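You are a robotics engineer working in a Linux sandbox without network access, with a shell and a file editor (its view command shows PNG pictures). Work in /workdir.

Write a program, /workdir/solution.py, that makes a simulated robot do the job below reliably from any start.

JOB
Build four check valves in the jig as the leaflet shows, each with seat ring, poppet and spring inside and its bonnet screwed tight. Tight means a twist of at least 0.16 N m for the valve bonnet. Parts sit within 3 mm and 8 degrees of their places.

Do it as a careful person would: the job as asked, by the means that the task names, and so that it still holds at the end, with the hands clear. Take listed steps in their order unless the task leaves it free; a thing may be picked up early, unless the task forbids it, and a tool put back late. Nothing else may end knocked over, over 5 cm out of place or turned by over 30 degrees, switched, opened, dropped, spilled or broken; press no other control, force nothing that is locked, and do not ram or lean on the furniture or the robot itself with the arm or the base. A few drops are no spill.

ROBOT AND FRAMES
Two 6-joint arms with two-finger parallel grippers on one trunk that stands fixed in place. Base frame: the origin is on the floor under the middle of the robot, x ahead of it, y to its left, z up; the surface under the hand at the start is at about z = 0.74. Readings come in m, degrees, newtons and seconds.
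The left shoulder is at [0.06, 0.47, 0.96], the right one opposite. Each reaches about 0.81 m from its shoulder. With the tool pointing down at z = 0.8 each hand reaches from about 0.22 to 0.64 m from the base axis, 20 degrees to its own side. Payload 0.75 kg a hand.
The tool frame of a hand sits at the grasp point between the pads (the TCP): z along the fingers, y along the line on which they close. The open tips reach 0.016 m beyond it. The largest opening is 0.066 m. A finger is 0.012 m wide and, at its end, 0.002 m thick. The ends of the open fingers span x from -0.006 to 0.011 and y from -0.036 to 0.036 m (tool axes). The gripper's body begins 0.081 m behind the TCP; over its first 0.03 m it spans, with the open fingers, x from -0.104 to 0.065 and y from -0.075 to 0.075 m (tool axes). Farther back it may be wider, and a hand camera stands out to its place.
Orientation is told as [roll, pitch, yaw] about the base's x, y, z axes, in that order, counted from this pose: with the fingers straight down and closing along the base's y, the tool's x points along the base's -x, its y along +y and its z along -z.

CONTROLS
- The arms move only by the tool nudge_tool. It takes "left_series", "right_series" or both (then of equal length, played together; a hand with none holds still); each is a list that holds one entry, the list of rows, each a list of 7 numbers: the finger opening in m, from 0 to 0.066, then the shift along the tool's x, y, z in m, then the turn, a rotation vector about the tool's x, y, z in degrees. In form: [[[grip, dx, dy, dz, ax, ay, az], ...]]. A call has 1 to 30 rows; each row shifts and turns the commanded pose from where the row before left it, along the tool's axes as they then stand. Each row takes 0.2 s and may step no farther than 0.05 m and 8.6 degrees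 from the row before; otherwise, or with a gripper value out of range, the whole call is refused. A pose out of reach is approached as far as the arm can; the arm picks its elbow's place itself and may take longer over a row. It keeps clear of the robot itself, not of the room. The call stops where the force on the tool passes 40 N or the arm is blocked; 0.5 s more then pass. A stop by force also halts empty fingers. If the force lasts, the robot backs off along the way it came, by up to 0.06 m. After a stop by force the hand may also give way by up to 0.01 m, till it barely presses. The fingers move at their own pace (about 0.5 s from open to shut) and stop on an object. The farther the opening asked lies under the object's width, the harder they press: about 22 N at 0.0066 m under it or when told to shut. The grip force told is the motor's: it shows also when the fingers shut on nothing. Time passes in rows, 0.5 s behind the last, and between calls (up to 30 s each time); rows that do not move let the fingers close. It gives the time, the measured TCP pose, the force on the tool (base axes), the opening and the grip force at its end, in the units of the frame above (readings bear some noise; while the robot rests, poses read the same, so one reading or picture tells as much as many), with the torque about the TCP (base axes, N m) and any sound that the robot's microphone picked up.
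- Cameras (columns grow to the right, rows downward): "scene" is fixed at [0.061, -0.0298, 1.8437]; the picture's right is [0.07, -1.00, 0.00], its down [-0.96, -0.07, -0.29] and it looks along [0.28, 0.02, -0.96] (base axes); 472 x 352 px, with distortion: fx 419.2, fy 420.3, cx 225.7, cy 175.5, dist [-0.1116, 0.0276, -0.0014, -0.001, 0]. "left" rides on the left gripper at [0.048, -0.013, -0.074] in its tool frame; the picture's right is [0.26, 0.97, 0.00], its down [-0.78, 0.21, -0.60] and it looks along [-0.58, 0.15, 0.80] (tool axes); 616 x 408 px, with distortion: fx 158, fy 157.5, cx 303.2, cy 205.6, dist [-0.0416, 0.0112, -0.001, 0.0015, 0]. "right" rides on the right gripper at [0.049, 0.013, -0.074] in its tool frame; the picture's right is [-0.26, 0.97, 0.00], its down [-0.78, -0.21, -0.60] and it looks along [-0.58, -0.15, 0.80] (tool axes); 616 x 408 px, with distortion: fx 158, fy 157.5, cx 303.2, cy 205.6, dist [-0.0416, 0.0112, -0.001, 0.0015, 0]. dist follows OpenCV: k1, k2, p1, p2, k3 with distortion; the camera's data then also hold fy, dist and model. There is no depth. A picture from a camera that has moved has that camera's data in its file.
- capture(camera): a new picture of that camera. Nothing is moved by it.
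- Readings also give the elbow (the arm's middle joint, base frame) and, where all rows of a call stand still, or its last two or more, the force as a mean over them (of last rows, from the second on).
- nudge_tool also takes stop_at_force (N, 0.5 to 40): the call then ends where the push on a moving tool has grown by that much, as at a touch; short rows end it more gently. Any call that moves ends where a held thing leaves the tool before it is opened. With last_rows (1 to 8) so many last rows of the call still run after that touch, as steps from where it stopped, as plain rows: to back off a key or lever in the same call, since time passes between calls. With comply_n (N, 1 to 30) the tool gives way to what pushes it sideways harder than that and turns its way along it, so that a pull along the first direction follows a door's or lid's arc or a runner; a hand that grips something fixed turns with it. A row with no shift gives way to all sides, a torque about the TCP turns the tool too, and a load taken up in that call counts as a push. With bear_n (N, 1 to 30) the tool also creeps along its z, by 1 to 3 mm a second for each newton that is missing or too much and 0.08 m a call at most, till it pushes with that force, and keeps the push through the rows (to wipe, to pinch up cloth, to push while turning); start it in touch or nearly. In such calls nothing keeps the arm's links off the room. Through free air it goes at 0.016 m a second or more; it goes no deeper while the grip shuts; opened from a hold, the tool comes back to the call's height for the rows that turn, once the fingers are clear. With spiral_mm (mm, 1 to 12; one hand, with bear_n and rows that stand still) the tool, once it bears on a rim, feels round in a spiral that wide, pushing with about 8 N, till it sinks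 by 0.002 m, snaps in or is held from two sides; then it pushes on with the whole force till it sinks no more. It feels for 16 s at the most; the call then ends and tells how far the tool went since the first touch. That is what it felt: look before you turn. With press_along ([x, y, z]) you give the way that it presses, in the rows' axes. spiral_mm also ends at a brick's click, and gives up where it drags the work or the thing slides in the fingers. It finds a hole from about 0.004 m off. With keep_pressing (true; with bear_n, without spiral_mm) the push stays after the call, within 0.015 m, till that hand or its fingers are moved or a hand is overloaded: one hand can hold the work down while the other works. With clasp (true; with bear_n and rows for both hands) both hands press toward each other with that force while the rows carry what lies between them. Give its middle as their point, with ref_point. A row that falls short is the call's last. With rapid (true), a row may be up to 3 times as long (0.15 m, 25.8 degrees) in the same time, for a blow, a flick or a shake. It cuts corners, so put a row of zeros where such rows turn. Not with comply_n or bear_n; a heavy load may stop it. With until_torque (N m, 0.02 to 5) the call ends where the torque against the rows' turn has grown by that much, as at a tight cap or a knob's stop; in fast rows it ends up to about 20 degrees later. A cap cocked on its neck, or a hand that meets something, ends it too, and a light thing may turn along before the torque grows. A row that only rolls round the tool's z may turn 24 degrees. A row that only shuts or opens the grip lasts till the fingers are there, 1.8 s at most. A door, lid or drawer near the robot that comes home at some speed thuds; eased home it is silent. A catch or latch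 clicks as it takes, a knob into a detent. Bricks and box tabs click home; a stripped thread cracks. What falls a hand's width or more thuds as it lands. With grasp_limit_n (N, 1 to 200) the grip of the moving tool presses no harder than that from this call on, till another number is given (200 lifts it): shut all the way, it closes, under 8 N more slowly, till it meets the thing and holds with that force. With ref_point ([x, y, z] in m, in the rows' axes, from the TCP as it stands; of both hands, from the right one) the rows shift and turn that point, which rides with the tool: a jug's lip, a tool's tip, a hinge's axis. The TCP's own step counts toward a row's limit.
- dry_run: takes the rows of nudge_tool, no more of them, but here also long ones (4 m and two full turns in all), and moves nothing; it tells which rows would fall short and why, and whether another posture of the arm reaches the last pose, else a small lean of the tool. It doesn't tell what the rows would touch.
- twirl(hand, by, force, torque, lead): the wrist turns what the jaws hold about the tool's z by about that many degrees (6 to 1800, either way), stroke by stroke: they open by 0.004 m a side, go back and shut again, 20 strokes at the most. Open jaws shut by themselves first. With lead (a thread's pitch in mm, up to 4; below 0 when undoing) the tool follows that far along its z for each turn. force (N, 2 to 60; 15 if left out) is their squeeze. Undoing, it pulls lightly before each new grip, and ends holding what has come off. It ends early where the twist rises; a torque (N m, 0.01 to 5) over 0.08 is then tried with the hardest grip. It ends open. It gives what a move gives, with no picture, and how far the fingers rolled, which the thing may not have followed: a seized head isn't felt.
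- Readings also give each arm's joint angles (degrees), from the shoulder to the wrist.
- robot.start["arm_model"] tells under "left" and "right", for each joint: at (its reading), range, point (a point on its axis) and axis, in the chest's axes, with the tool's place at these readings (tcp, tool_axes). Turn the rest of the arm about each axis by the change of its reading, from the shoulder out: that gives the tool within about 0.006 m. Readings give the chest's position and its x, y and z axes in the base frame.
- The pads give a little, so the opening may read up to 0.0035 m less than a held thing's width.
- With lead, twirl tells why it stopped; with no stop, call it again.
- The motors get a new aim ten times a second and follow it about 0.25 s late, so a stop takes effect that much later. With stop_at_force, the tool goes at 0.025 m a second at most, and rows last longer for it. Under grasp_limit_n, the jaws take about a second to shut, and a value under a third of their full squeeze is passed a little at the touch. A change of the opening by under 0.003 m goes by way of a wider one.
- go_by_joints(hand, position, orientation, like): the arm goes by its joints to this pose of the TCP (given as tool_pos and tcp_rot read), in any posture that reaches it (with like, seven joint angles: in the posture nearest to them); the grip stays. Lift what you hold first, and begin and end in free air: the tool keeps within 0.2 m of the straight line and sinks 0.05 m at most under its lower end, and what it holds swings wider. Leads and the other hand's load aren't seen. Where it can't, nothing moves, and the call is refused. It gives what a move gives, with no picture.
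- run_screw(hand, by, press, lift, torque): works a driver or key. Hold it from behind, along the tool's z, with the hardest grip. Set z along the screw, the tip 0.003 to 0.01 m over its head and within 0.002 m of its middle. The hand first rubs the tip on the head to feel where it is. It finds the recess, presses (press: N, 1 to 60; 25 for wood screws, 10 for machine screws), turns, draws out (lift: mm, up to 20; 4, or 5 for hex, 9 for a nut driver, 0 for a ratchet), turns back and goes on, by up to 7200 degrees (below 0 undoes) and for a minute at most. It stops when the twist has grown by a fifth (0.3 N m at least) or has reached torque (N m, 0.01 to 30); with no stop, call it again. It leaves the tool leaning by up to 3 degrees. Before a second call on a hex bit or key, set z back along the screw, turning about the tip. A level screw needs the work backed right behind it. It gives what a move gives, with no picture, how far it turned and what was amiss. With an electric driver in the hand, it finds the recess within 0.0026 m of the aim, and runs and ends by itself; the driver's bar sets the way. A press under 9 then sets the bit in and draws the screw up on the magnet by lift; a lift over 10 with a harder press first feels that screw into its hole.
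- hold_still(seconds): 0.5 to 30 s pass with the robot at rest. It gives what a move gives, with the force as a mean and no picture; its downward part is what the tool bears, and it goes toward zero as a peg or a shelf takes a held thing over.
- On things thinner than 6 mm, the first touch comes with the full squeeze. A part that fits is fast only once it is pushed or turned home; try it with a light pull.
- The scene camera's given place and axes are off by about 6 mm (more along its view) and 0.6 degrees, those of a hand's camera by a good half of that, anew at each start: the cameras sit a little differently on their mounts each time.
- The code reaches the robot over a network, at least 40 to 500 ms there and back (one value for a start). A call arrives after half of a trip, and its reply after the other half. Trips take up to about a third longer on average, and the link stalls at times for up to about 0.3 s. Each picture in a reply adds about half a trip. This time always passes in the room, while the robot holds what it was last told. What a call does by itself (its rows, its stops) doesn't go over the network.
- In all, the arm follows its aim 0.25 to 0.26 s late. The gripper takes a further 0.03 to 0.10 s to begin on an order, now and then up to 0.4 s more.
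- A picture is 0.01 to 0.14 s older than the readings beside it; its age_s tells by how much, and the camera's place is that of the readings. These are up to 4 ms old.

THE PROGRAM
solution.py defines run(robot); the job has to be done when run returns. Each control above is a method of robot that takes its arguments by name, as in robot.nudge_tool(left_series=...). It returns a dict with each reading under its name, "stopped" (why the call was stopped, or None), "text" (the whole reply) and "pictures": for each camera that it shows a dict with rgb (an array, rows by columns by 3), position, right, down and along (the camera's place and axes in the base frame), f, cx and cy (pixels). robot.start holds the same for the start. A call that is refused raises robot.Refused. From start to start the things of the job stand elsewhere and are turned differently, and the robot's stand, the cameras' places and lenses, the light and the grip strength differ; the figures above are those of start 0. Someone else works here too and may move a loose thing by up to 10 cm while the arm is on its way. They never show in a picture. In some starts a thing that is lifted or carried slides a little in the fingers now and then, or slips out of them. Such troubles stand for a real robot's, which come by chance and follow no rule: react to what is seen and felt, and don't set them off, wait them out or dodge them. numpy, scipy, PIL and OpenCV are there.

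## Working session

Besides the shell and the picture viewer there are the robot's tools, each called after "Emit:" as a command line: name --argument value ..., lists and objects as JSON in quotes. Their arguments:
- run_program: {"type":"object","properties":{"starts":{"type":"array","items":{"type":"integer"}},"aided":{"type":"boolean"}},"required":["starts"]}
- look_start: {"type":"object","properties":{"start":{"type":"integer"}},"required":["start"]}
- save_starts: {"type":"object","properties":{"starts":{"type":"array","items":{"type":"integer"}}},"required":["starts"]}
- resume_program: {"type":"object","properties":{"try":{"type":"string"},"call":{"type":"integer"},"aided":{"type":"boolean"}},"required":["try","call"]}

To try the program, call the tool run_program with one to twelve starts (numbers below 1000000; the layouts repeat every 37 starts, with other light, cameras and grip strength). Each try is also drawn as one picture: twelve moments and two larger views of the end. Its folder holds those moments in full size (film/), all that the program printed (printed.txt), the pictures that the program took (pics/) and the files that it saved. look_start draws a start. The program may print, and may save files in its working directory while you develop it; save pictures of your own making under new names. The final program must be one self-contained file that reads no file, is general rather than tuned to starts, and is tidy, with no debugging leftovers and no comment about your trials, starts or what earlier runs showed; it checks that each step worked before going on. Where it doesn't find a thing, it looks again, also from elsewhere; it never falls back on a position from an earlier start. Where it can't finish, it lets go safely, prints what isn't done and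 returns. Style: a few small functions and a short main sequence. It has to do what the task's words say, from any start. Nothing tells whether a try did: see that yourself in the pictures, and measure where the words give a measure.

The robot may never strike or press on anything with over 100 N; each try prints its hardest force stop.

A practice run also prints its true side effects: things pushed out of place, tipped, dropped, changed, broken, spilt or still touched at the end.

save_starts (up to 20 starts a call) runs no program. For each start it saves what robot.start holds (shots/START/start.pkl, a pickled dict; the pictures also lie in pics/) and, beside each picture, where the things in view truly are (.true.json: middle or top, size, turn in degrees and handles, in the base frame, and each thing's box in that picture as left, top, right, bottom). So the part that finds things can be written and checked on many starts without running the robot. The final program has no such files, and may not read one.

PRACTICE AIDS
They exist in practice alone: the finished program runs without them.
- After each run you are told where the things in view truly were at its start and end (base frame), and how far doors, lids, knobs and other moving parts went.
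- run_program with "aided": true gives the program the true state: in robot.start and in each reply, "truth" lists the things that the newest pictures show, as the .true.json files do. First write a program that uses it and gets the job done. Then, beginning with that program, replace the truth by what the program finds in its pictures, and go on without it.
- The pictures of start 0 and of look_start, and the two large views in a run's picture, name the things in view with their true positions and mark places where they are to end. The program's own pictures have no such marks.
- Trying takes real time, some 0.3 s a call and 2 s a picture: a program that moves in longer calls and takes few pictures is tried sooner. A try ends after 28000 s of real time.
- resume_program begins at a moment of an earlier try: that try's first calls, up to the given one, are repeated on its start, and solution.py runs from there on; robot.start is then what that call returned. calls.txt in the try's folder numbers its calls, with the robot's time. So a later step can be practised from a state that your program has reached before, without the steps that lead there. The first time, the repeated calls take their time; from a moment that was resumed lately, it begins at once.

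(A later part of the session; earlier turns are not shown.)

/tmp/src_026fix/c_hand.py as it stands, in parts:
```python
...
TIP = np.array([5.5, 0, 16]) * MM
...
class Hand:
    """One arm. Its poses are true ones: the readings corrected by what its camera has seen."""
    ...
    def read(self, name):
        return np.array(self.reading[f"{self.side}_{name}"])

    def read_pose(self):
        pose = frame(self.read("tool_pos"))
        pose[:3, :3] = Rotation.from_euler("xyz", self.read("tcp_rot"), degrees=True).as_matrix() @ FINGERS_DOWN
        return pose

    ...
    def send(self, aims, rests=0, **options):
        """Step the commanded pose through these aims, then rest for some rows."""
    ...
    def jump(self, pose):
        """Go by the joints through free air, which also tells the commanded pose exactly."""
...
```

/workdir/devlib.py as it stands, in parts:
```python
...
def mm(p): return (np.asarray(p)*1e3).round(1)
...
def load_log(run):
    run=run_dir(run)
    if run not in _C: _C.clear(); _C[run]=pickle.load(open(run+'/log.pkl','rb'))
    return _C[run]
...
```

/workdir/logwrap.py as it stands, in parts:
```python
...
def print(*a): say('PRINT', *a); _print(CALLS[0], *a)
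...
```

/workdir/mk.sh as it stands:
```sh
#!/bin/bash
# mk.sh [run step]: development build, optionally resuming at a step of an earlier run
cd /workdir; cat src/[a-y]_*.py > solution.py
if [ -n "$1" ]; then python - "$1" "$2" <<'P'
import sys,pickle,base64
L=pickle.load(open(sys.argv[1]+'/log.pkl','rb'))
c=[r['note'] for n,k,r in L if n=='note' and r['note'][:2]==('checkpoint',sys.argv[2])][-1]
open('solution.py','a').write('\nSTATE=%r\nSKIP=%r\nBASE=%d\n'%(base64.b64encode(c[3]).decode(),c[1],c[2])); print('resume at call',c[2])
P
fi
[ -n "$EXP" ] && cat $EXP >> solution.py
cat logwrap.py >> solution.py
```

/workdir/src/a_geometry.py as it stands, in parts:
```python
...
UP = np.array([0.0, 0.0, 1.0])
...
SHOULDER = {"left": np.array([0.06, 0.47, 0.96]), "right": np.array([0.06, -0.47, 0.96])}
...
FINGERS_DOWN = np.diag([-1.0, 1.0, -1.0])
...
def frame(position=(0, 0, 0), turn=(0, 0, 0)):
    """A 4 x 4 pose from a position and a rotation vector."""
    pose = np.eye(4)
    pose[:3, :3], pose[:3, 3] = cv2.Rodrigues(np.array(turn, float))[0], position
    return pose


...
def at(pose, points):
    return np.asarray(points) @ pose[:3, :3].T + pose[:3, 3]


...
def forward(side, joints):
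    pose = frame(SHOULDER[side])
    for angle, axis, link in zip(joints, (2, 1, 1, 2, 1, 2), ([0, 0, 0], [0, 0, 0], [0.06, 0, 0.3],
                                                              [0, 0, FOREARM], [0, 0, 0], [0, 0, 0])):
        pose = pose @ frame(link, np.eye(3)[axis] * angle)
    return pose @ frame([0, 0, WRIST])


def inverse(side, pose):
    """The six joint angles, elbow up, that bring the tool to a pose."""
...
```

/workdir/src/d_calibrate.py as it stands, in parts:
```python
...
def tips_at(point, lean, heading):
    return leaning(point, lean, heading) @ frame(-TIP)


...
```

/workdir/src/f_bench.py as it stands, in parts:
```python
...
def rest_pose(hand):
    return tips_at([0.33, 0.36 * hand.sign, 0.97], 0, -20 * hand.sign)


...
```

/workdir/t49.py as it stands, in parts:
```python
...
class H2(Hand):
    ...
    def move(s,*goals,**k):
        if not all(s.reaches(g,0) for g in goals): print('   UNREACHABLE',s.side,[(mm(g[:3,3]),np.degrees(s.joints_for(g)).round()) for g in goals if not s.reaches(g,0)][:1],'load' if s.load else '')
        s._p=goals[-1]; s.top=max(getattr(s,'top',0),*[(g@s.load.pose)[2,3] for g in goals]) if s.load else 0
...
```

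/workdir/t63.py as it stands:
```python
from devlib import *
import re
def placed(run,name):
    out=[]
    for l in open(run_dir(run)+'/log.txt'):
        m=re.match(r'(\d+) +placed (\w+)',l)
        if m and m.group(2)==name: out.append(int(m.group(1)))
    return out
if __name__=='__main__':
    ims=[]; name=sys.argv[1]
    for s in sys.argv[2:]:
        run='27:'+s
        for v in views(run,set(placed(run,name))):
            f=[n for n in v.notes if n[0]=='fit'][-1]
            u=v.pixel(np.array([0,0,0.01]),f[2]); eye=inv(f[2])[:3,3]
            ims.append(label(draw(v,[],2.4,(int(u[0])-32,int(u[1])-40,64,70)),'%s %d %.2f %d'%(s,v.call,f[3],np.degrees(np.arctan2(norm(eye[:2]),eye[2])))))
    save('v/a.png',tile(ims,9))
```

View /workdir/v/a.png

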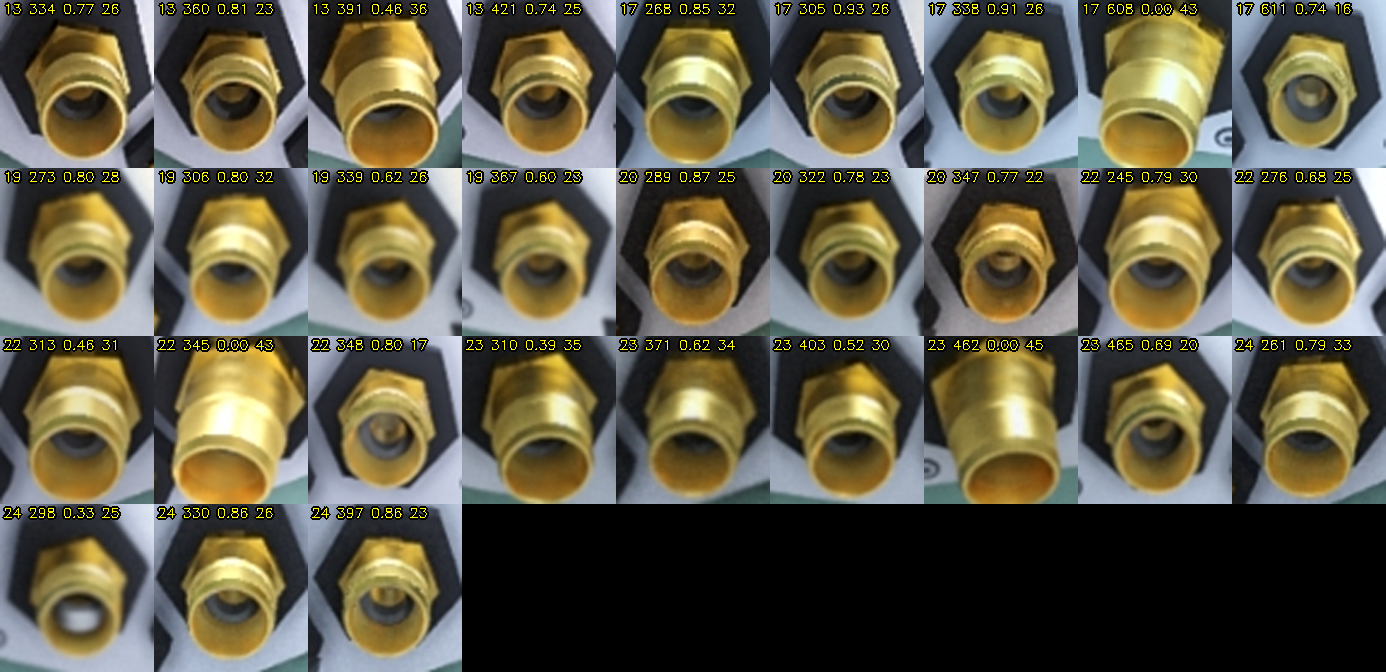

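```bash
cd /workdir; python t63.py poppet 13 17 19 21 22 23 24; cp v/a.png v/b.png; python t63.py spring 13 17 19 21 22 23 24; python -c "
import cv2,numpy as np
cv2.imwrite('v/a.png',np.vstack([cv2.imread('v/b.png'),cv2.imread('v/a.png')]))"
```

```text
(no output)
```

View /workdir/v/a.png

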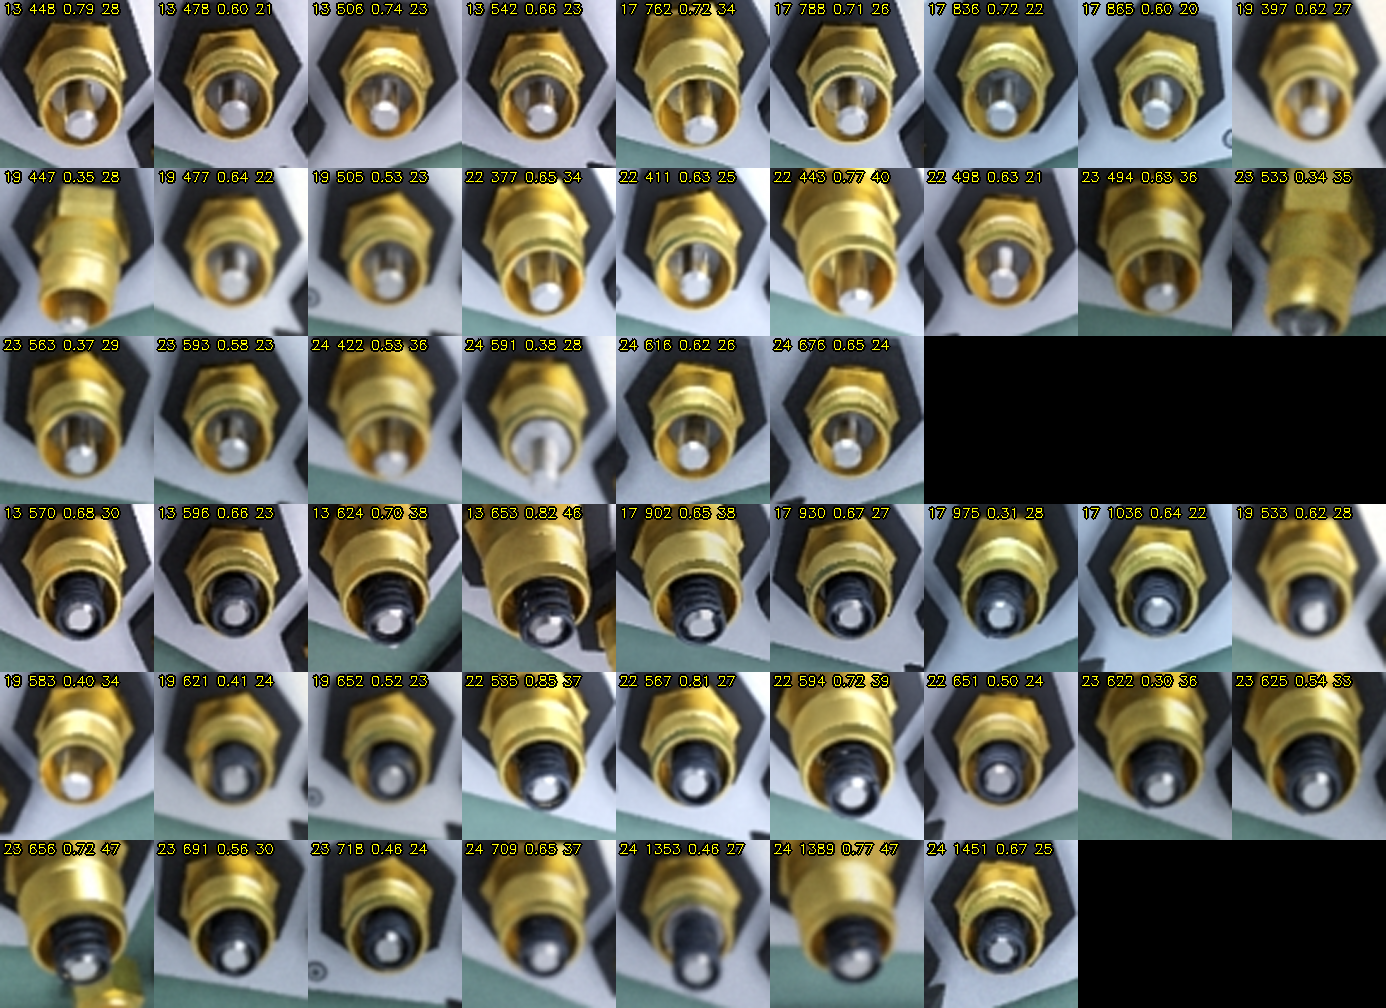

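```bash
cd /workdir; for r in runs/02[3-7]*; do echo "$r: $(grep PRINT $r/log.txt | sed 's/PRINT trying again: the//' | cut -c1-75 | head -7 | tr '\n' ';')"; done; grep -n -B8 -A3 "leaves\|left the" runs/027_start21/log.txt runs/027_start23/log.txt | cut -c1-220 | head -50
```

```text
runs/023_start7: 
runs/024_start2: 667 PRINT not done: no spring is to be found within reach;
runs/024_start7: 279  body does not go in;294 PRINT trying again: stopped in row 4 (right hand): the force on the too;301  body is no longer where it was;392 PRINT trying again: stopped in row 6 (right hand): the force on the too;481  seat ring is no longer where it was;680  poppet is no longer where it was;835  spring is no longer where it was;
runs/024_start9: 69 PRINT trying again: stopped in row 14 (left hand): the held thing left t;131 re is no longer room to grip the body from this side;232 PRINT trying again: stopped in row 3 (left hand): the force on the tool;
runs/025_start7: 
runs/026_start0: 569  spring is no longer where it was;667  spring is no longer where it was;685  spring is no longer where it was;694  spring is no longer where it was;709  spring is no longer where it was;718  spring is no longer where it was;733  spring is no longer where it was;
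runs/026_start1: 410 re is no longer room to grip the seat ring from this side;466  poppet is no longer where it was;654  spring is no longer where it was;875  bonnet is not yet tight;901  bonnet is not yet tight;918  bonnet is not yet tight;934  bonnet is not yet tight;
runs/026_start3: 197  way is out of the left arm's reach;630  spring is no longer where it was;1180 PRINT not done: no spring is to be found within reach;
runs/026_start4: 269  body does not go in;286  body is no longer where it was;502  body does not go in;649  seat ring is no longer where it was;669  seat ring is no longer where it was;689  seat ring is no longer where it was;1166  bonnet is not yet tight;
runs/026_start5: 171  body is no longer where it was;428  poppet is no longer where it was;437  poppet is no longer where it was;446  poppet is no longer where it was;457  poppet is no longer where it was;466  poppet is no longer where it was;477  poppet is no longer where it was;
runs/026_start6: 152  way is out of the left arm's reach;461  poppet is no longer where it was;563  poppet is no longer where it was;665  poppet is no longer where it was;767  poppet is no longer where it was;869  poppet is no longer where it was;971  poppet is no longer where it was;
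runs/027_start13: 511  poppet is no longer where it was;
runs/027_start14: 365  fingers do not get down round the seat ring;393  fingers do not get down round the seat ring;410  seat ring has slipped out;925 PRINT stopped: no seat ring is to be found within reach;925 PRINT not done: valve 1 from the right lacks poppet, spring, bonnet, ti;
runs/027_start15: 183 re is no longer room to grip the body from this side;217 re is no longer room to grip the body from this side;250  body is no longer where it was;263  body is no longer where it was;778 PRINT stopped: no body is to be found within reach;778 PRINT not done: valve 1 from the right lacks body, seat ring, poppet, s;
runs/027_start16: 307 PRINT trying again: stopped in row 16 (right hand): the force on the to;312  seat ring has slipped out;829 PRINT stopped: no seat ring is to be found within reach;829 PRINT not done: valve 1 from the right lacks seat ring, poppet, spring,;
runs/027_start17: 379  fingers do not get down round the seat ring;424  fingers do not get down round the seat ring;469  fingers do not get down round the seat ring;514  fingers do not get down round the seat ring;559  fingers do not get down round the seat ring;715  poppet does not go in;1170  bonnet is not seen on its valve;
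runs/027_start18: 145  body is no longer where it was;413  fingers do not get down round the seat ring;458  fingers do not get down round the seat ring;476  seat ring is no longer where it was;521  fingers do not get down round the seat ring;566  fingers do not get down round the seat ring;686  poppet is no longer where it was;
runs/027_start19: 1063  bonnet is not seen on its valve;1066  bonnet is not seen on its valve;1069  bonnet is not seen on its valve;1072  bonnet is not seen on its valve;1075  bonnet is not seen on its valve;1078  bonnet is not seen on its valve;1081  bonnet is not seen on its valve;
runs/027_start20: 398 PRINT trying again: stopped in row 3 (left hand): the held thing left t;914 PRINT stopped: no seat ring is to be found within reach;914 PRINT not done: valve 1 from the right lacks poppet, spring, bonnet, ti;
runs/027_start21: 126 PRINT trying again: stopped in row 16 (left hand): the held thing left ;228  bonnet is no longer where it was;328  bonnet is no longer where it was;452  body is no longer where it was;1050 PRINT stopped: no body is to be found within reach;1050 PRINT not done: valve 1 from the right lacks seat ring, poppet, spring;
runs/027_start22: 61  body is no longer where it was;788  bonnet is not seen on its valve;791  bonnet is not seen on its valve;794  bonnet is not seen on its valve;797  bonnet is not seen on its valve;800  bonnet is not seen on its valve;803  bonnet is not seen on its valve;
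runs/027_start23: 181 PRINT trying again: stopped in row 10 (right hand): the held thing left;378 re is no longer room to grip the seat ring from this side;856  bonnet is not seen on its valve;859  bonnet is not seen on its valve;862  bonnet is not seen on its valve;865  bonnet is not seen on its valve;868  bonnet is not seen on its valve;
runs/027_start24: 539  poppet does not go in;824  spring does not go in;952  spring does not go in;1081  spring does not go in;1223  spring does not go in;1751  bonnet does not go in;1940  bonnet is not yet tight;
runs/027_start21/log.txt-3-114 STEP clear_behind_jig t=226
runs/027_start21/log.txt-4-114  pick body left (20, np.int64(-25)) [603.  142.4 742. ] yaw 0.0 tilt 0.0
runs/027_start21/log.txt-5-119    loose [601.3 141.4 739.9] yaw 55.3 tilt 0.0 0.70 T[-0.3  2.6] z[-12.  28.] tilt 0 yaw 176.0
runs/027_start21/log.txt-6-121    loose [601.4 141.5 739.4] yaw 56.1 tilt 0.0 0.71 T[-0.4  2.5] z[-12.  28.] tilt 0 yaw 176.0
runs/027_start21/log.txt-7-123    loose [601.7 141.9 739.2] yaw 115.8 tilt 0.0 0.71 T[-0.7  2.1] z[-12.  28.] tilt 0 yaw 176.0
runs/027_start21/log.txt-8-125    load [-1.1  0.1 -1.3] change [-0.5 -0.4 -0.1] [-0.   0.4 -0.5] 0.69 w 28.9 T[-1.2  2.6] z[-12.  28.] tilt 0 yaw 175.0
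runs/027_start21/log.txt-9-125    gripped 28.9 24.3 [596.2 141.9 744.2]
runs/027_start21/log.txt-10-125  set_down [392.2  32.  740. ] (np.int64(-70),)
runs/027_start21/log.txt:11:126    ! nudge_tool stopped in row 16 (left hand): the held thing left the tool; the commanded pose is now the measured one []
runs/027_start21/log.txt:12:126 PRINT trying again: stopped in row 16 (left hand): the held thing left the tool; the commanded pose is now the measured one
runs/027_start21/log.txt-13-222 survey [('sea', 422, -23), ('sea', 342, 80), ('sea', 649, -345), ('sea', 657, -249), ('pop', 448, 31), ('bod', 544, 265), ('bon', 455, 330), ('pop', 412, -71), ('bod', 396, 94), ('bod', 38
runs/027_start21/log.txt-14-222  pick bonnet left (25, np.int64(-10)) [631.4 138.9 742. ] yaw 20.0 tilt 0.0
runs/027_start21/log.txt-15-228 PRINT trying again: the bonnet is no longer where it was
--
runs/027_start23/log.txt-66-164    lowered to [ 1.5 -1.2  0.1] [ 4.7 -4.1 10.6]
runs/027_start23/log.txt-67-167  pick body right (20, np.int64(65)) [429.1 -16.  740. ] yaw 11.0 tilt 0.0
runs/027_start23/log.txt-68-174    loose [432.1 -15.  740.5] yaw 10.9 tilt 0.0 0.72 T[-2.1 -3. ] z[-12.  28.] tilt 0 yaw 71.0
runs/027_start23/log.txt-69-176    loose [432.2 -14.7 740.2] yaw 10.6 tilt 0.0 0.76 T[-2.2 -3.3] z[-12.  28.] tilt 0 yaw 71.0
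runs/027_start23/log.txt-70-178    loose [431.9 -14.8 740.2] yaw 11.3 tilt 0.0 0.74 T[-1.9 -3.2] z[-12.  28.] tilt 0 yaw 71.0
runs/027_start23/log.txt-71-180    load [ 0.6 -0.3 -1.4] change [0.5 0.2 0.1] [ 0.1 -0.2 -0.1] 0.67 w 29.1 T[-1.3 -3. ] z[-12.  28.] tilt 0 yaw 71.0
runs/027_start23/log.txt-72-180    gripped 29.1 33.1 [426.4 -14.8 745.2]
runs/027_start23/log.txt-73-180  insert 1 25
runs/027_start23/log.txt:74:181    ! nudge_tool stopped in row 10 (right hand): the held thing left the tool; the commanded pose is now the measured one []
runs/027_start23/log.txt:75:181 PRINT trying again: stopped in row 10 (right hand): the held thing left the tool; the commanded pose is now the measured one
runs/027_start23/log.txt-76-186  pick body right (20, np.int64(90)) [432.3 -18.1 742. ] yaw 10.0 tilt 0.0
runs/027_start23/log.txt-77-189    loose [433.2 -16.4 740.8] yaw 12.9 tilt 0.0 0.73 T[-2.2 -2.6] z[-12.  28.] tilt 0 yaw 73.0
runs/027_start23/log.txt-78-191    loose [433.2 -15.9 740.2] yaw 12.6 tilt 0.0 0.69 T[-2.2 -3.1] z[-12.  28.] tilt 0 yaw 73.0grep: runs/023_start7/log.txt: No such file or directory
```

```bash
cd /workdir; cat > e14.py <<'E'

def run(robot):
    hands = [Hand(robot, side) for side in SHOULDER]
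    out = []
    h = hands[0]
    h.jump(rest_pose(h))
    pose = tips_at([0.5, 0.05, 0.88], 25, -25)
    h.move(frame(0.03*UP) @ pose, pose, rests=2)
    base = inverse(h.side, h.aim); q0 = h.joints
    def rec(tag): out.append((tag, np.degrees(inverse(h.side, h.aim) - q0), np.degrees(h.joints - q0), at(h.read_pose(), TIP), h.read('force')))
    def go(j, d):
        base[j] += np.radians(d); h.send([forward(h.side, base)]); rec('j%d' % j)
    for k in range(16): go(1, 0.2)
    for k in range(5): go(1, 0.6)
    for d in [0.07] * 12 + [-0.07] * 18: go(4, d)
    for d in [0.04] * 12 + [-0.04] * 18: go(0, d)
    pickle.dump(out, open('out.pkl', 'wb'))
E
EXP=e14.py ./mk.sh; cat > t61.py <<'E'
import pickle,numpy as np,sys
np.set_printoptions(precision=2,suppress=True,linewidth=200)
O=pickle.load(open(sys.argv[1]+'/out.pkl','rb'))
for tag,a,q,p,F in O: print(tag,'aim %.2f'%a[int(tag[1])],'q',q,'tip',((p-O[0][3])*1e3).round(1))
E
```

```text
(no output)
```

Emit:
run_program --starts '[2]'

```text
start 2: the program ran to its end; ended at 73 s after 83 calls; force stops 0; side effects: none; picture: runs/030_start2/film.png
truly, at the start (base frame, m): valve body middle [0.546, 0.066, 0.76], turned -77.0 degrees; valve body middle [0.438, 0.177, 0.764], turned 151.0 degrees; valve body middle [0.317, 0.115, 0.76], turned -1.0 degrees; valve body middle [0.536, 0.192, 0.764], turned 144.0 degrees; seat ring middle [0.652, -0.33, 0.744], turned -168.0 degrees; seat ring middle [0.395, -0.397, 0.744], turned 31.0 degrees; seat ring middle [0.324, 0.043, 0.744], turned 80.0 degrees; seat ring middle [0.596, -0.294, 0.744], turned -154.0 degrees; poppet middle [0.433, -0.341, 0.757], turned -100.0 degrees; poppet middle [0.316, -0.104, 0.753], turned -94.0 degrees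; poppet middle [0.533, -0.155, 0.753], turned -58.0 degrees; poppet middle [0.561, -0.075, 0.753], turned -137.0 degrees; valve spring middle [0.391, -0.045, 0.75], turned -175.0 degrees; valve spring middle [0.264, -0.098, 0.75], turned 114.0 degrees; valve spring middle [0.395, -0.167, 0.75], turned -161.0 degrees; valve spring middle [0.412, -0.235, 0.754], turned 84.0 degrees
truly, at the end (base frame, m): valve body middle [0.546, 0.066, 0.76], turned -77.0 degrees; valve body middle [0.438, 0.177, 0.764], turned 151.0 degrees; valve body middle [0.317, 0.115, 0.76], turned -1.0 degrees; valve body middle [0.536, 0.192, 0.764], turned 144.0 degrees; seat ring middle [0.652, -0.33, 0.744], turned -168.0 degrees; seat ring middle [0.395, -0.397, 0.744], turned 31.0 degrees; seat ring middle [0.324, 0.043, 0.744], turned 80.0 degrees; seat ring middle [0.596, -0.294, 0.744], turned -154.0 degrees; poppet middle [0.433, -0.341, 0.757], turned -100.0 degrees; poppet middle [0.316, -0.104, 0.753], turned -94.0 degrees; poppet middle [0.533, -0.155, 0.753], turned -58.0 degrees; poppet middle [0.561, -0.075, 0.753], turned -137.0 degrees; valve spring middle [0.391, -0.045, 0.75], turned -175.0 degrees; valve spring middle [0.264, -0.098, 0.75], turned 114.0 degrees; valve spring middle [0.395, -0.167, 0.75], turned -161.0 degrees; valve spring middle [0.412, -0.235, 0.754], turned 84.0 degrees
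```

```bash
cd /workdir; python t61.py runs/030_start2
```

```text
j1 aim -0.25 q [-0.05  0.11  0.27  0.08 -0.37 -0.15] tip [0. 0. 0.]
j1 aim -0.04 q [-0.06  0.58  0.44  0.07 -0.13 -0.25] tip [-1.7  1.6 -6.3]
j1 aim 0.16 q [-0.08  0.83  0.25  0.04  0.   -0.17] tip [-1.8  1.4 -8. ]
j1 aim 0.35 q [-0.09  0.77  0.43  0.06 -0.32 -0.22] tip [-1.7  1.  -8. ]
j1 aim 0.56 q [-0.16  1.19  0.34  0.31 -0.24 -0.47] tip [ -1.9   1.4 -11.9]
j1 aim 0.76 q [-0.13  1.38  0.38  0.27 -0.38 -0.46] tip [ -1.9   1.5 -14. ]
j1 aim 0.96 q [-0.13  1.38  0.46  0.04 -0.56 -0.05] tip [ -2.3   0.9 -14.4]
j1 aim 1.16 q [-0.18  1.57  0.48  0.16 -0.5  -0.12] tip [ -2.8   1.1 -16.5]
j1 aim 1.35 q [-0.21  1.56  0.53  0.22 -0.52 -0.28] tip [ -3.    1.1 -16.7]
j1 aim 1.56 q [-0.2   2.17  0.45  0.2  -0.07 -0.23] tip [ -4.4   3.  -23.2]
j1 aim 1.75 q [-0.2   2.22  0.35  0.13  0.06 -0.18] tip [ -4.5   3.  -23.3]
j1 aim 1.95 q [-0.19  2.27  0.42  0.09 -0.42 -0.17] tip [ -3.9   1.9 -23.8]
j1 aim 2.17 q [-0.23  2.52  0.51  0.33 -0.57 -0.41] tip [ -4.    2.2 -26.7]
j1 aim 2.36 q [-0.24  2.72  0.53  0.41 -0.54 -0.58] tip [ -4.2   2.8 -28.9]
j1 aim 2.56 q [-0.23  3.17  0.54  0.37 -0.02 -0.51] tip [ -6.    4.9 -34.2]
j1 aim 2.75 q [-0.22  3.33  0.48  0.26  0.05 -0.45] tip [ -6.3   5.  -35.7]
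j1 aim 3.35 q [-0.2   3.72  0.52 -0.06 -0.32  0.08] tip [ -6.8   4.3 -39.8]
j1 aim 3.96 q [-0.24  4.34  0.49  0.27 -0.56 -0.24] tip [ -6.6   4.7 -45.6]
j1 aim 4.55 q [-0.26  4.84  0.5   0.35 -0.61 -0.38] tip [ -7.3   5.4 -50.8]
j1 aim 5.15 q [-0.29  5.53  0.6   0.38 -0.65 -0.44] tip [ -8.9   6.8 -58.6]
j1 aim 5.76 q [-0.25  6.1   0.48  0.29 -0.49 -0.3 ] tip [ -9.7   7.9 -64. ]
j4 aim -0.30 q [-0.26  6.08  0.58  0.3  -0.56 -0.33] tip [ -9.9   8.  -64.3]
j4 aim -0.23 q [-0.26  6.11  0.9   0.3  -0.6  -0.36] tip [-11.1   9.3 -66.5]
j4 aim -0.16 q [-0.25  6.09  1.03  0.28 -0.72 -0.27] tip [-11.3   9.4 -66.9]
j4 aim -0.10 q [-0.29  6.09  1.07  0.16 -0.69 -0.32] tip [-12.    9.2 -67.2]
j4 aim -0.03 q [-0.27  6.11  1.04  0.1  -0.6  -0.26] tip [-12.1   9.4 -67.4]
j4 aim 0.06 q [-0.27  6.1   1.08  0.21 -0.14 -0.32] tip [-13.   11.1 -67.9]
j4 aim 0.13 q [-0.27  6.12  1.05  0.21 -0.12 -0.32] tip [-13.   11.  -67.9]
j4 aim 0.18 q [-0.27  6.12  1.05  0.21 -0.12 -0.32] tip [-13.   11.  -67.9]
j4 aim 0.25 q [-0.27  6.15  1.    0.21 -0.1  -0.31] tip [-12.9  10.9 -67.9]
j4 aim 0.33 q [-0.27  6.15  1.04  0.21 -0.14 -0.31] tip [-12.9  11.  -68.1]
j4 aim 0.40 q [-0.26  6.2   0.94  0.14  0.   -0.26] tip [-13.   11.  -68.2]
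j4 aim 0.47 q [-0.27  6.17  1.05  0.22 -0.17 -0.32] tip [-12.9  11.  -68.4]
j4 aim 0.40 q [-0.27  6.25  0.92  0.15 -0.03 -0.28] tip [-13.   10.9 -68.6]
j4 aim 0.33 q [-0.26  6.25  0.96  0.16 -0.07 -0.28] tip [-13.   11.  -68.8]
j4 aim 0.25 q [-0.26  6.26  0.97  0.16 -0.09 -0.28] tip [-13.   11.  -68.9]
j4 aim 0.18 q [-0.26  6.29  0.91  0.15 -0.06 -0.27] tip [-12.9  10.9 -68.9]
j4 aim 0.13 q [-0.26  6.32  0.85  0.15 -0.03 -0.26] tip [-12.8  10.8 -68.9]
j4 aim 0.06 q [-0.27  6.36  0.79  0.21  0.12 -0.3 ] tip [-12.9  11.2 -69.1]
j4 aim -0.03 q [-0.28  6.4   0.7   0.2   0.17 -0.29] tip [-12.8  11.  -69. ]
j4 aim -0.10 q [-0.28  6.41  0.67  0.2   0.19 -0.3 ] tip [-12.8  10.9 -69. ]
j4 aim -0.16 q [-0.28  6.37  0.76  0.2   0.15 -0.3 ] tip [-12.9  11.1 -69. ]
j4 aim -0.23 q [-0.28  6.4   0.67  0.2   0.2  -0.29] tip [-12.8  10.9 -68.9]
j4 aim -0.30 q [-0.26  6.39  0.79  0.21 -0.57 -0.33] tip [-11.4   9.2 -68.7]
j4 aim -0.37 q [-0.24  6.38  0.81  0.15 -0.51 -0.27] tip [-11.6   9.5 -68.9]
j4 aim -0.44 q [-0.24  6.38  0.81  0.15 -0.51 -0.27] tip [-11.6   9.5 -68.9]
j4 aim -0.51 q [-0.27  6.44  0.68  0.2  -0.3  -0.31] tip [-11.8   9.7 -68.9]
j4 aim -0.60 q [-0.26  6.49  0.56  0.16 -0.12 -0.36] tip [-11.8   9.8 -68.9]
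j4 aim -0.65 q [-0.27  6.5   0.43  0.21 -0.09 -0.38] tip [-11.4   9.4 -68.2]
j4 aim -0.72 q [-0.26  6.55  0.43  0.14 -0.84 -0.46] tip [ -9.9   7.2 -68.1]
j4 aim -0.78 q [-0.26  6.57  0.44  0.14 -0.87 -0.46] tip [ -9.9   7.2 -68.3]
j0 aim -0.24 q [-0.25  6.56  0.47  0.14 -0.89 -0.46] tip [ -9.9   7.3 -68.4]
j0 aim -0.20 q [-0.25  6.54  0.54  0.15 -0.93 -0.47] tip [-10.    7.4 -68.5]
j0 aim -0.16 q [-0.28  6.61  0.42  0.21 -0.75 -0.52] tip [-10.2   7.5 -68.7]
j0 aim -0.12 q [-0.26  6.59  0.49  0.21 -0.81 -0.51] tip [-10.2   7.7 -68.9]
j0 aim -0.08 q [-0.26  6.58  0.56  0.22 -0.86 -0.53] tip [-10.3   7.8 -69.1]
j0 aim -0.04 q [-0.23  6.56  0.61  0.18 -0.92 -0.38] tip [-10.2   8.  -69.2]
j0 aim 0.00 q [-0.2   6.53  0.6   0.16 -0.89 -0.34] tip [-10.    8.2 -68.9]
j0 aim 0.04 q [-0.11  6.64  0.48  0.18 -0.76 -0.26] tip [ -9.3   9.1 -69.4]
j0 aim 0.08 q [ 0.03  6.61  0.52  0.14 -0.79 -0.1 ] tip [ -8.4  10.1 -69.3]
j0 aim 0.12 q [ 0.05  6.59  0.59  0.14 -0.85 -0.09] tip [ -8.4  10.3 -69.5]
j0 aim 0.16 q [ 0.14  6.6   0.61  0.19 -0.86  0.05] tip [ -7.7  11.1 -69.6]
j0 aim 0.20 q [ 0.14  6.62  0.59  0.22 -0.84 -0.06] tip [ -7.6  11.2 -69.7]
j0 aim 0.16 q [ 0.15  6.66  0.53  0.16 -0.73 -0.  ] tip [ -7.7  11.3 -69.9]
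j0 aim 0.12 q [ 0.16  6.65  0.56  0.16 -0.76 -0.  ] tip [ -7.7  11.4 -70. ]
j0 aim 0.08 q [ 0.17  6.7   0.57  0.14 -0.84  0.1 ] tip [ -7.7  11.3 -70.5]
j0 aim 0.04 q [ 0.15  6.69  0.61  0.18 -0.85 -0.03] tip [ -7.8  11.4 -70.6]
j0 aim 0.00 q [ 0.15  6.71  0.59  0.18 -0.85 -0.04] tip [ -7.8  11.3 -70.7]
j0 aim -0.04 q [ 0.14  6.71  0.62  0.19 -0.87 -0.06] tip [ -7.9  11.3 -70.8]
j0 aim -0.08 q [ 0.11  6.74  0.57  0.23 -0.82 -0.2 ] tip [ -8.   11.1 -70.8]
j0 aim -0.12 q [ 0.01  6.72  0.56  0.17 -0.7  -0.16] tip [ -9.   10.5 -70.7]
j0 aim -0.16 q [-0.01  6.67  0.65  0.24 -0.84 -0.23] tip [ -9.   10.4 -70.6]
j0 aim -0.20 q [-0.01  6.68  0.66  0.16 -0.87 -0.28] tip [ -9.1  10.2 -70.7]
j0 aim -0.24 q [-0.03  6.66  0.68  0.17 -0.88 -0.31] tip [ -9.3  10.1 -70.7]
j0 aim -0.27 q [-0.06  6.71  0.59  0.17 -0.84 -0.32] tip [ -9.3   9.8 -70.7]
j0 aim -0.31 q [-0.09  6.71  0.59  0.18 -0.83 -0.36] tip [ -9.5   9.6 -70.7]
j0 aim -0.36 q [-0.12  6.71  0.59  0.19 -0.82 -0.39] tip [ -9.7   9.4 -70.7]
j0 aim -0.39 q [-0.25  6.73  0.49  0.17 -0.63 -0.49] tip [-10.8   8.5 -70.5]
j0 aim -0.44 q [-0.31  6.75  0.45  0.18 -0.6  -0.55] tip [-11.1   8.1 -70.5]
j0 aim -0.47 q [-0.34  6.68  0.56  0.16 -0.56 -0.28] tip [-11.8   8.2 -70.5]
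j0 aim -0.51 q [-0.35  6.7   0.53  0.16 -0.54 -0.29] tip [-11.8   8.1 -70.5]
```

```bash
cd /workdir; cat > t62.py <<'E'
from devlib import *
L=load_log(sys.argv[1]); a,b=map(int,sys.argv[2:4]); aims={}
np.set_printoptions(precision=2)
for n,k,r in L[1:]:
    if n=='go_by_joints':
        s=k['hand']; aims[s]=frame(k['position']); aims[s][:3,:3]=Rotation.from_euler('xyz',k['orientation'],degrees=True).as_matrix()@FINGERS_DOWN; continue
    s='left' if 'left_series' in k else 'right'
    for w in k[s+'_series'][0]: aims[s]=aims[s]@frame(w[1:4],np.radians(w[4:]))
    if a<=r['call']<=b: print(r['call'],'aim',mm(aims[s][:3,3]),Rotation.from_matrix(aims[s][:3,:3]@FINGERS_DOWN).as_euler('xyz',degrees=True),np.degrees(inverse(s,aims[s]))[1:5],'| at',mm(r[s+'_tool_pos']),r[s+'_tcp_rot'],r[s+'_joint angles'])
E
python t62.py 30:2 3 54;  python - <<'E'
import pickle
L=pickle.load(open('/workdir/runs/030_start2/log.pkl','rb')); print(L[20][2]['text']); print(L[20][2].keys())
E
```

```text
3 aim [497.9  49.1 898.9] [ -0.08 -25.33 -25.08] [39.38 65.04 11.44 52.39] | at [498.9  51.  894.8] [0.0, -24.9, -25.0] [46.6, 39.8, 0.0, 65.0, -11.2, 52.4, 26.6]
4 aim [497.8  49.3 896.7] [ -0.   -25.15 -25.12] [39.58 65.05 11.44 52.36] | at [497.4  52.4 888.5] [0.3, -24.1, -25.0] [46.6, 40.3, 0.0, 65.1, -11.3, 52.7, 26.7]
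5 aim [497.6  49.4 894.6] [  0.08 -24.96 -25.15] [39.78 65.04 11.44 52.38] | at [497.3  52.2 886.8] [0.4, -23.9, -25.1] [46.6, 40.5, 0.0, 65.1, -11.3, 52.7, 26.7]
6 aim [497.4  49.6 892.5] [  0.17 -24.78 -25.19] [39.97 65.05 11.45 52.37] | at [497.4  51.8 886.8] [0.3, -24.1, -25.1] [46.6, 40.5, 0.0, 65.1, -11.3, 52.6, 26.7]
7 aim [497.3  49.7 890.5] [  0.24 -24.59 -25.22] [40.18 65.02 11.44 52.39] | at [497.2  52.1 882.9] [0.6, -23.8, -25.1] [46.7, 40.8, 0.0, 65.1, -11.4, 52.5, 26.9]
8 aim [497.2  49.9 888.3] [  0.33 -24.41 -25.26] [40.39 65.03 11.44 52.37] | at [497.3  52.2 880.8] [0.6, -23.7, -25.1] [46.7, 41.0, 0.0, 65.1, -11.5, 52.5, 26.9]
9 aim [497.   50.1 886.2] [  0.41 -24.22 -25.29] [40.58 65.03 11.44 52.38] | at [496.9  51.6 880.4] [0.5, -23.7, -25.4] [46.7, 41.1, 0.0, 65.1, -11.2, 52.4, 26.6]
10 aim [496.8  50.3 884.1] [  0.49 -24.03 -25.32] [40.78 65.03 11.45 52.39] | at [496.4  51.8 878.3] [0.7, -23.5, -25.5] [46.7, 41.3, 0.0, 65.1, -11.3, 52.4, 26.5]
11 aim [496.6  50.5 882. ] [  0.56 -23.85 -25.35] [40.97 65.04 11.44 52.38] | at [496.2  51.8 878.1] [0.7, -23.5, -25.4] [46.7, 41.3, 0.0, 65.1, -11.4, 52.4, 26.7]
12 aim [496.4  50.7 879.8] [  0.65 -23.66 -25.38] [41.18 65.03 11.45 52.38] | at [495.   53.4 871.7] [1.1, -22.6, -25.5] [46.7, 41.9, 0.0, 65.1, -11.3, 52.8, 26.7]
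13 aim [496.2  50.9 877.8] [  0.73 -23.48 -25.42] [41.37 65.05 11.45 52.37] | at [494.9  53.4 871.6] [1.1, -22.5, -25.5] [46.8, 41.9, 0.0, 65.1, -11.3, 52.8, 26.7]
14 aim [496.   51.1 875.7] [  0.8  -23.29 -25.45] [41.57 65.06 11.44 52.37] | at [495.5  52.4 871.1] [0.9, -22.8, -25.5] [46.8, 41.9, 0.0, 65.1, -11.3, 52.4, 26.7]
15 aim [495.9  51.3 873.5] [  0.89 -23.1  -25.48] [41.79 65.01 11.44 52.39] | at [495.4  52.7 868.2] [1.1, -22.7, -25.5] [46.8, 42.2, 0.0, 65.2, -11.5, 52.3, 26.9]
16 aim [495.7  51.6 871.4] [  0.97 -22.91 -25.51] [41.98 65.03 11.45 52.38] | at [495.2  53.2 866. ] [1.2, -22.5, -25.4] [46.8, 42.4, 0.0, 65.2, -11.6, 52.3, 27.0]
17 aim [495.4  51.7 869.4] [  1.04 -22.72 -25.54] [42.19 65.02 11.44 52.39] | at [493.6  55.1 860.7] [1.6, -21.6, -25.5] [46.8, 42.9, 0.0, 65.2, -11.5, 52.9, 27.0]
18 aim [495.2  52.  867.3] [  1.12 -22.54 -25.57] [42.38 65.04 11.45 52.38] | at [493.3  55.2 859.2] [1.6, -21.4, -25.5] [46.8, 43.0, 0.0, 65.2, -11.5, 52.9, 27.0]
19 aim [494.5  52.8 860.9] [  1.36 -21.98 -25.66] [42.98 65.04 11.44 52.37] | at [492.9  54.5 855.1] [1.5, -21.2, -25.9] [46.8, 43.4, 0.0, 65.2, -11.2, 52.5, 26.5]
20 aim [493.7  53.5 854.6] [  1.59 -21.42 -25.75] [43.58 65.04 11.44 52.38] | at [493.1  54.8 849.3] [1.8, -21.0, -25.9] [46.8, 44.0, 0.0, 65.2, -11.4, 52.3, 26.7]
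21 aim [492.9  54.4 848.4] [  1.82 -20.86 -25.83] [44.17 65.05 11.44 52.38] | at [492.5  55.4 844.1] [2.0, -20.6, -25.9] [46.8, 44.5, 0.0, 65.2, -11.4, 52.2, 26.8]
22 aim [492.2  55.3 842.1] [  2.05 -20.3  -25.91] [44.78 65.04 11.44 52.37] | at [491.1  56.6 836.3] [2.3, -19.9, -26.0] [46.8, 45.2, 0.0, 65.2, -11.4, 52.2, 26.8]
23 aim [491.3  56.1 835.8] [  2.28 -19.74 -25.98] [45.39 65.02 11.45 52.38] | at [490.4  57.6 830.9] [2.5, -19.3, -26.1] [46.8, 45.7, 0.0, 65.3, -11.4, 52.3, 26.8]
24 aim [491.2  56.3 835.8] [  2.31 -19.68 -25.98] [45.39 65.02 11.45 52.45] | at [490.2  57.7 830.6] [2.5, -19.3, -26.1] [46.8, 45.8, 0.0, 65.3, -11.4, 52.3, 26.8]
25 aim [491.   56.5 835.7] [  2.34 -19.61 -25.98] [45.38 65.04 11.45 52.52] | at [489.1  58.9 828.4] [2.6, -19.0, -26.1] [46.8, 45.8, 0.0, 65.6, -11.4, 52.2, 26.8]
26 aim [490.9  56.7 835.6] [  2.37 -19.55 -25.98] [45.38 65.04 11.44 52.59] | at [488.9  59.  828. ] [2.6, -19.0, -26.2] [46.8, 45.8, 0.0, 65.7, -11.4, 52.2, 26.8]
27 aim [490.8  57.  835.5] [  2.4  -19.49 -25.97] [45.37 65.05 11.44 52.65] | at [488.2  58.8 827.7] [2.5, -18.9, -26.1] [46.8, 45.8, 0.0, 65.7, -11.3, 52.2, 26.7]
28 aim [490.6  57.1 835.5] [  2.43 -19.43 -25.97] [45.38 65.04 11.44 52.72] | at [488.1  59.  827.5] [2.5, -18.8, -26.1] [46.8, 45.8, 0.0, 65.7, -11.3, 52.2, 26.7]
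29 aim [490.5  57.3 835.4] [  2.46 -19.36 -25.97] [45.39 65.02 11.44 52.81] | at [487.3  60.6 827. ] [2.8, -18.4, -26.1] [46.8, 45.8, 0.0, 65.7, -11.3, 52.8, 26.7]
30 aim [490.4  57.5 835.4] [  2.49 -19.3  -25.97] [45.39 65.02 11.44 52.88] | at [487.3  60.5 827. ] [2.8, -18.4, -26.1] [46.8, 45.8, 0.0, 65.7, -11.3, 52.8, 26.7]
31 aim [490.2  57.7 835.3] [  2.52 -19.24 -25.96] [45.37 65.05 11.45 52.93] | at [487.3  60.5 827. ] [2.8, -18.4, -26.1] [46.8, 45.8, 0.0, 65.6, -11.3, 52.8, 26.7]
32 aim [490.1  57.9 835.2] [  2.55 -19.18 -25.96] [45.38 65.05 11.45 53.  ] | at [487.4  60.4 827. ] [2.8, -18.4, -26.1] [46.8, 45.9, 0.0, 65.6, -11.3, 52.8, 26.7]
33 aim [489.9  58.  835.1] [  2.58 -19.11 -25.96] [45.38 65.03 11.44 53.08] | at [487.4  60.5 826.8] [2.8, -18.4, -26.1] [46.8, 45.9, 0.0, 65.6, -11.3, 52.8, 26.7]
34 aim [489.8  58.2 835.1] [  2.61 -19.05 -25.95] [45.39 65.03 11.44 53.15] | at [487.3  60.5 826.7] [2.8, -18.3, -26.1] [46.8, 45.9, 0.0, 65.6, -11.3, 52.8, 26.7]
35 aim [489.7  58.4 835. ] [  2.64 -18.99 -25.95] [45.39 65.02 11.44 53.22] | at [487.4  60.5 826.5] [2.8, -18.4, -26.1] [46.8, 45.9, 0.0, 65.6, -11.3, 52.8, 26.7]
36 aim [489.8  58.2 835.1] [  2.61 -19.05 -25.95] [45.39 65.03 11.44 53.15] | at [487.3  60.4 826.3] [2.8, -18.3, -26.1] [46.8, 45.9, 0.0, 65.7, -11.3, 52.7, 26.7]
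37 aim [489.9  58.  835.1] [  2.58 -19.11 -25.96] [45.38 65.03 11.44 53.08] | at [487.3  60.5 826.1] [2.8, -18.3, -26.1] [46.8, 45.9, 0.0, 65.7, -11.3, 52.7, 26.7]
38 aim [490.1  57.9 835.2] [  2.55 -19.18 -25.96] [45.38 65.05 11.45 53.  ] | at [487.3  60.5 826. ] [2.8, -18.3, -26.1] [46.8, 45.9, 0.0, 65.7, -11.3, 52.7, 26.7]
39 aim [490.2  57.7 835.3] [  2.52 -19.24 -25.96] [45.37 65.05 11.45 52.93] | at [487.4  60.4 826. ] [2.8, -18.3, -26.1] [46.8, 45.9, 0.0, 65.6, -11.3, 52.7, 26.7]
40 aim [490.4  57.5 835.4] [  2.49 -19.3  -25.97] [45.39 65.02 11.44 52.88] | at [487.5  60.3 826. ] [2.8, -18.3, -26.1] [46.8, 46.0, 0.0, 65.6, -11.3, 52.8, 26.7]
41 aim [490.5  57.3 835.4] [  2.46 -19.36 -25.97] [45.39 65.02 11.44 52.81] | at [487.4  60.6 825.8] [2.9, -18.2, -26.1] [46.8, 46.0, 0.0, 65.5, -11.3, 52.9, 26.7]
42 aim [490.6  57.1 835.5] [  2.43 -19.43 -25.97] [45.38 65.04 11.44 52.72] | at [487.5  60.4 825.9] [2.9, -18.2, -26.1] [46.8, 46.0, 0.0, 65.5, -11.3, 52.9, 26.7]
43 aim [490.8  57.  835.5] [  2.4  -19.49 -25.97] [45.38 65.05 11.44 52.65] | at [487.5  60.3 825.9] [2.9, -18.2, -26.1] [46.8, 46.1, 0.0, 65.4, -11.3, 52.9, 26.7]
44 aim [490.9  56.7 835.6] [  2.37 -19.55 -25.98] [45.38 65.04 11.44 52.59] | at [487.4  60.5 825.9] [2.9, -18.2, -26.1] [46.8, 46.1, 0.0, 65.4, -11.3, 53.0, 26.7]
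45 aim [491.   56.5 835.7] [  2.34 -19.61 -25.98] [45.38 65.04 11.45 52.52] | at [487.5  60.3 826. ] [2.9, -18.2, -26.1] [46.8, 46.1, 0.0, 65.3, -11.3, 53.1, 26.7]
46 aim [491.2  56.3 835.8] [  2.31 -19.68 -25.98] [45.39 65.02 11.45 52.45] | at [488.8  58.8 826.2] [2.6, -18.8, -26.1] [46.8, 46.1, 0.0, 65.4, -11.3, 52.4, 26.8]
47 aim [491.3  56.1 835.8] [  2.28 -19.74 -25.98] [45.39 65.02 11.45 52.38] | at [488.6  59.1 826. ] [2.6, -18.7, -26.1] [46.8, 46.1, 0.0, 65.4, -11.3, 52.5, 26.8]
48 aim [491.5  56.  835.9] [  2.24 -19.8  -25.99] [45.38 65.03 11.44 52.31] | at [488.6  59.1 826. ] [2.6, -18.7, -26.1] [46.8, 46.1, 0.0, 65.4, -11.3, 52.5, 26.8]
49 aim [491.6  55.8 836. ] [  2.21 -19.86 -25.99] [45.38 65.04 11.44 52.24] | at [488.5  59.2 826. ] [2.7, -18.6, -26.1] [46.8, 46.1, 0.0, 65.3, -11.3, 52.6, 26.8]
50 aim [491.7  55.6 836. ] [  2.18 -19.93 -25.99] [45.37 65.05 11.45 52.15] | at [488.5  59.3 826. ] [2.7, -18.5, -26.0] [46.8, 46.1, 0.0, 65.3, -11.3, 52.7, 26.8]
51 aim [491.9  55.4 836.1] [  2.15 -19.99 -25.99] [45.39 65.02 11.44 52.1 ] | at [488.9  58.9 826.7] [2.7, -18.6, -26.0] [46.8, 46.2, 0.0, 65.1, -11.3, 52.8, 26.8]
52 aim [492.   55.2 836.2] [  2.12 -20.05 -26.  ] [45.39 65.02 11.44 52.04] | at [490.2  56.9 826.8] [2.3, -19.2, -25.9] [46.8, 46.2, 0.0, 65.1, -11.3, 52.0, 26.9]
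53 aim [492.2  55.1 836.2] [  2.1  -20.11 -26.  ] [45.38 65.03 11.44 51.97] | at [490.2  56.9 826.6] [2.3, -19.2, -25.9] [46.8, 46.2, 0.0, 65.1, -11.3, 52.0, 26.9]
54 aim [492.4  55.3 836.3] [  2.09 -20.11 -25.97] [45.38 65.03 11.44 51.97] | at [490.2  57.  826.5] [2.3, -19.2, -25.9] [46.8, 46.2, 0.0, 65.1, -11.3, 52.0, 26.9]
time_s: 22.1
left_tool_pos: [0.4931, 0.0548, 0.8493]
left_tcp_rot: [1.8, -21.0, -25.9]
left_force: [1.1, -2.6, 5.0]
left_moment: [0.21, 0.25, 0.09]
left_gripper_width: 0.0659
left_grasp_force: 0.1
left_joint angles: [46.8, 44.0, 0.0, 65.2, -11.4, 52.3, 26.7]
left_elbow: [0.232, 0.2868, 1.134]
right_tool_pos: [0.41, -0.3626, 0.9983]
right_tcp_rot: [-0.3, 0.4, 0.1]
right_force: [-0.4, -0.5, 0.3]
right_moment: [0.04, 0.02, 0.03]
right_gripper_width: 0.0659
right_grasp_force: 0.0
right_joint angles: [17.2, 2.7, 0.0, 98.7, -0.2, 79.1, 17.1]
right_elbow: [0.1299, -0.448, 1.257]
left joints allow a turn about the tool's z of: [200.0, -140.0]
chest position: [-0.0, -0.0001, 0.9601]
chest axes: [[1.0, 0.0, 0.0], [0.0, 1.0, 0.0], [0.0, 0.0, 1.0]]
dict_keys(['stopped', 'text', 'time_s', 'left_tool_pos', 'left_tcp_rot', 'left_force', 'left_moment', 'left_gripper_width', 'left_grasp_force', 'left_joint angles', 'left_elbow', 'right_tool_pos', 'right_tcp_rot', 'right_force', 'right_moment', 'right_gripper_width', 'right_grasp_force', 'right_joint angles', 'right_elbow', "left joints allow a turn about the tool's z of", 'chest position', 'chest axes', 'pictures', 'call'])
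```

```bash
cd /workdir; cat > e14.py <<'E'

def run(robot):
    hands = [Hand(robot, side) for side in SHOULDER]
    out = []
    h = hands[0]
    for roll in (1.5, 4):
        h.jump(rest_pose(h))
        pose = tips_at([0.5, 0.05, 0.88], 25, -25)
        h.move(frame(0.03*UP) @ pose, pose, rests=2)
        base = inverse(h.side, h.aim); q0 = h.joints
        def rec(tag): out.append((tag, np.degrees(inverse(h.side, h.aim) - q0), np.degrees(h.joints - q0), at(h.read_pose(), TIP), h.read('force')))
        def go(j, d):
            base[j] += np.radians(d); a = forward(h.side, base); h.send([a @ frame(turn=np.radians(roll) * UP), a]); rec('j%d' % j)
        for k in range(14): go(1, 0.2)
        for d in [0.07] * 10 + [-0.07] * 14: go(4, d)
    pickle.dump(out, open('out.pkl', 'wb'))
E
EXP=e14.py ./mk.sh
```

```text
(no output)
```

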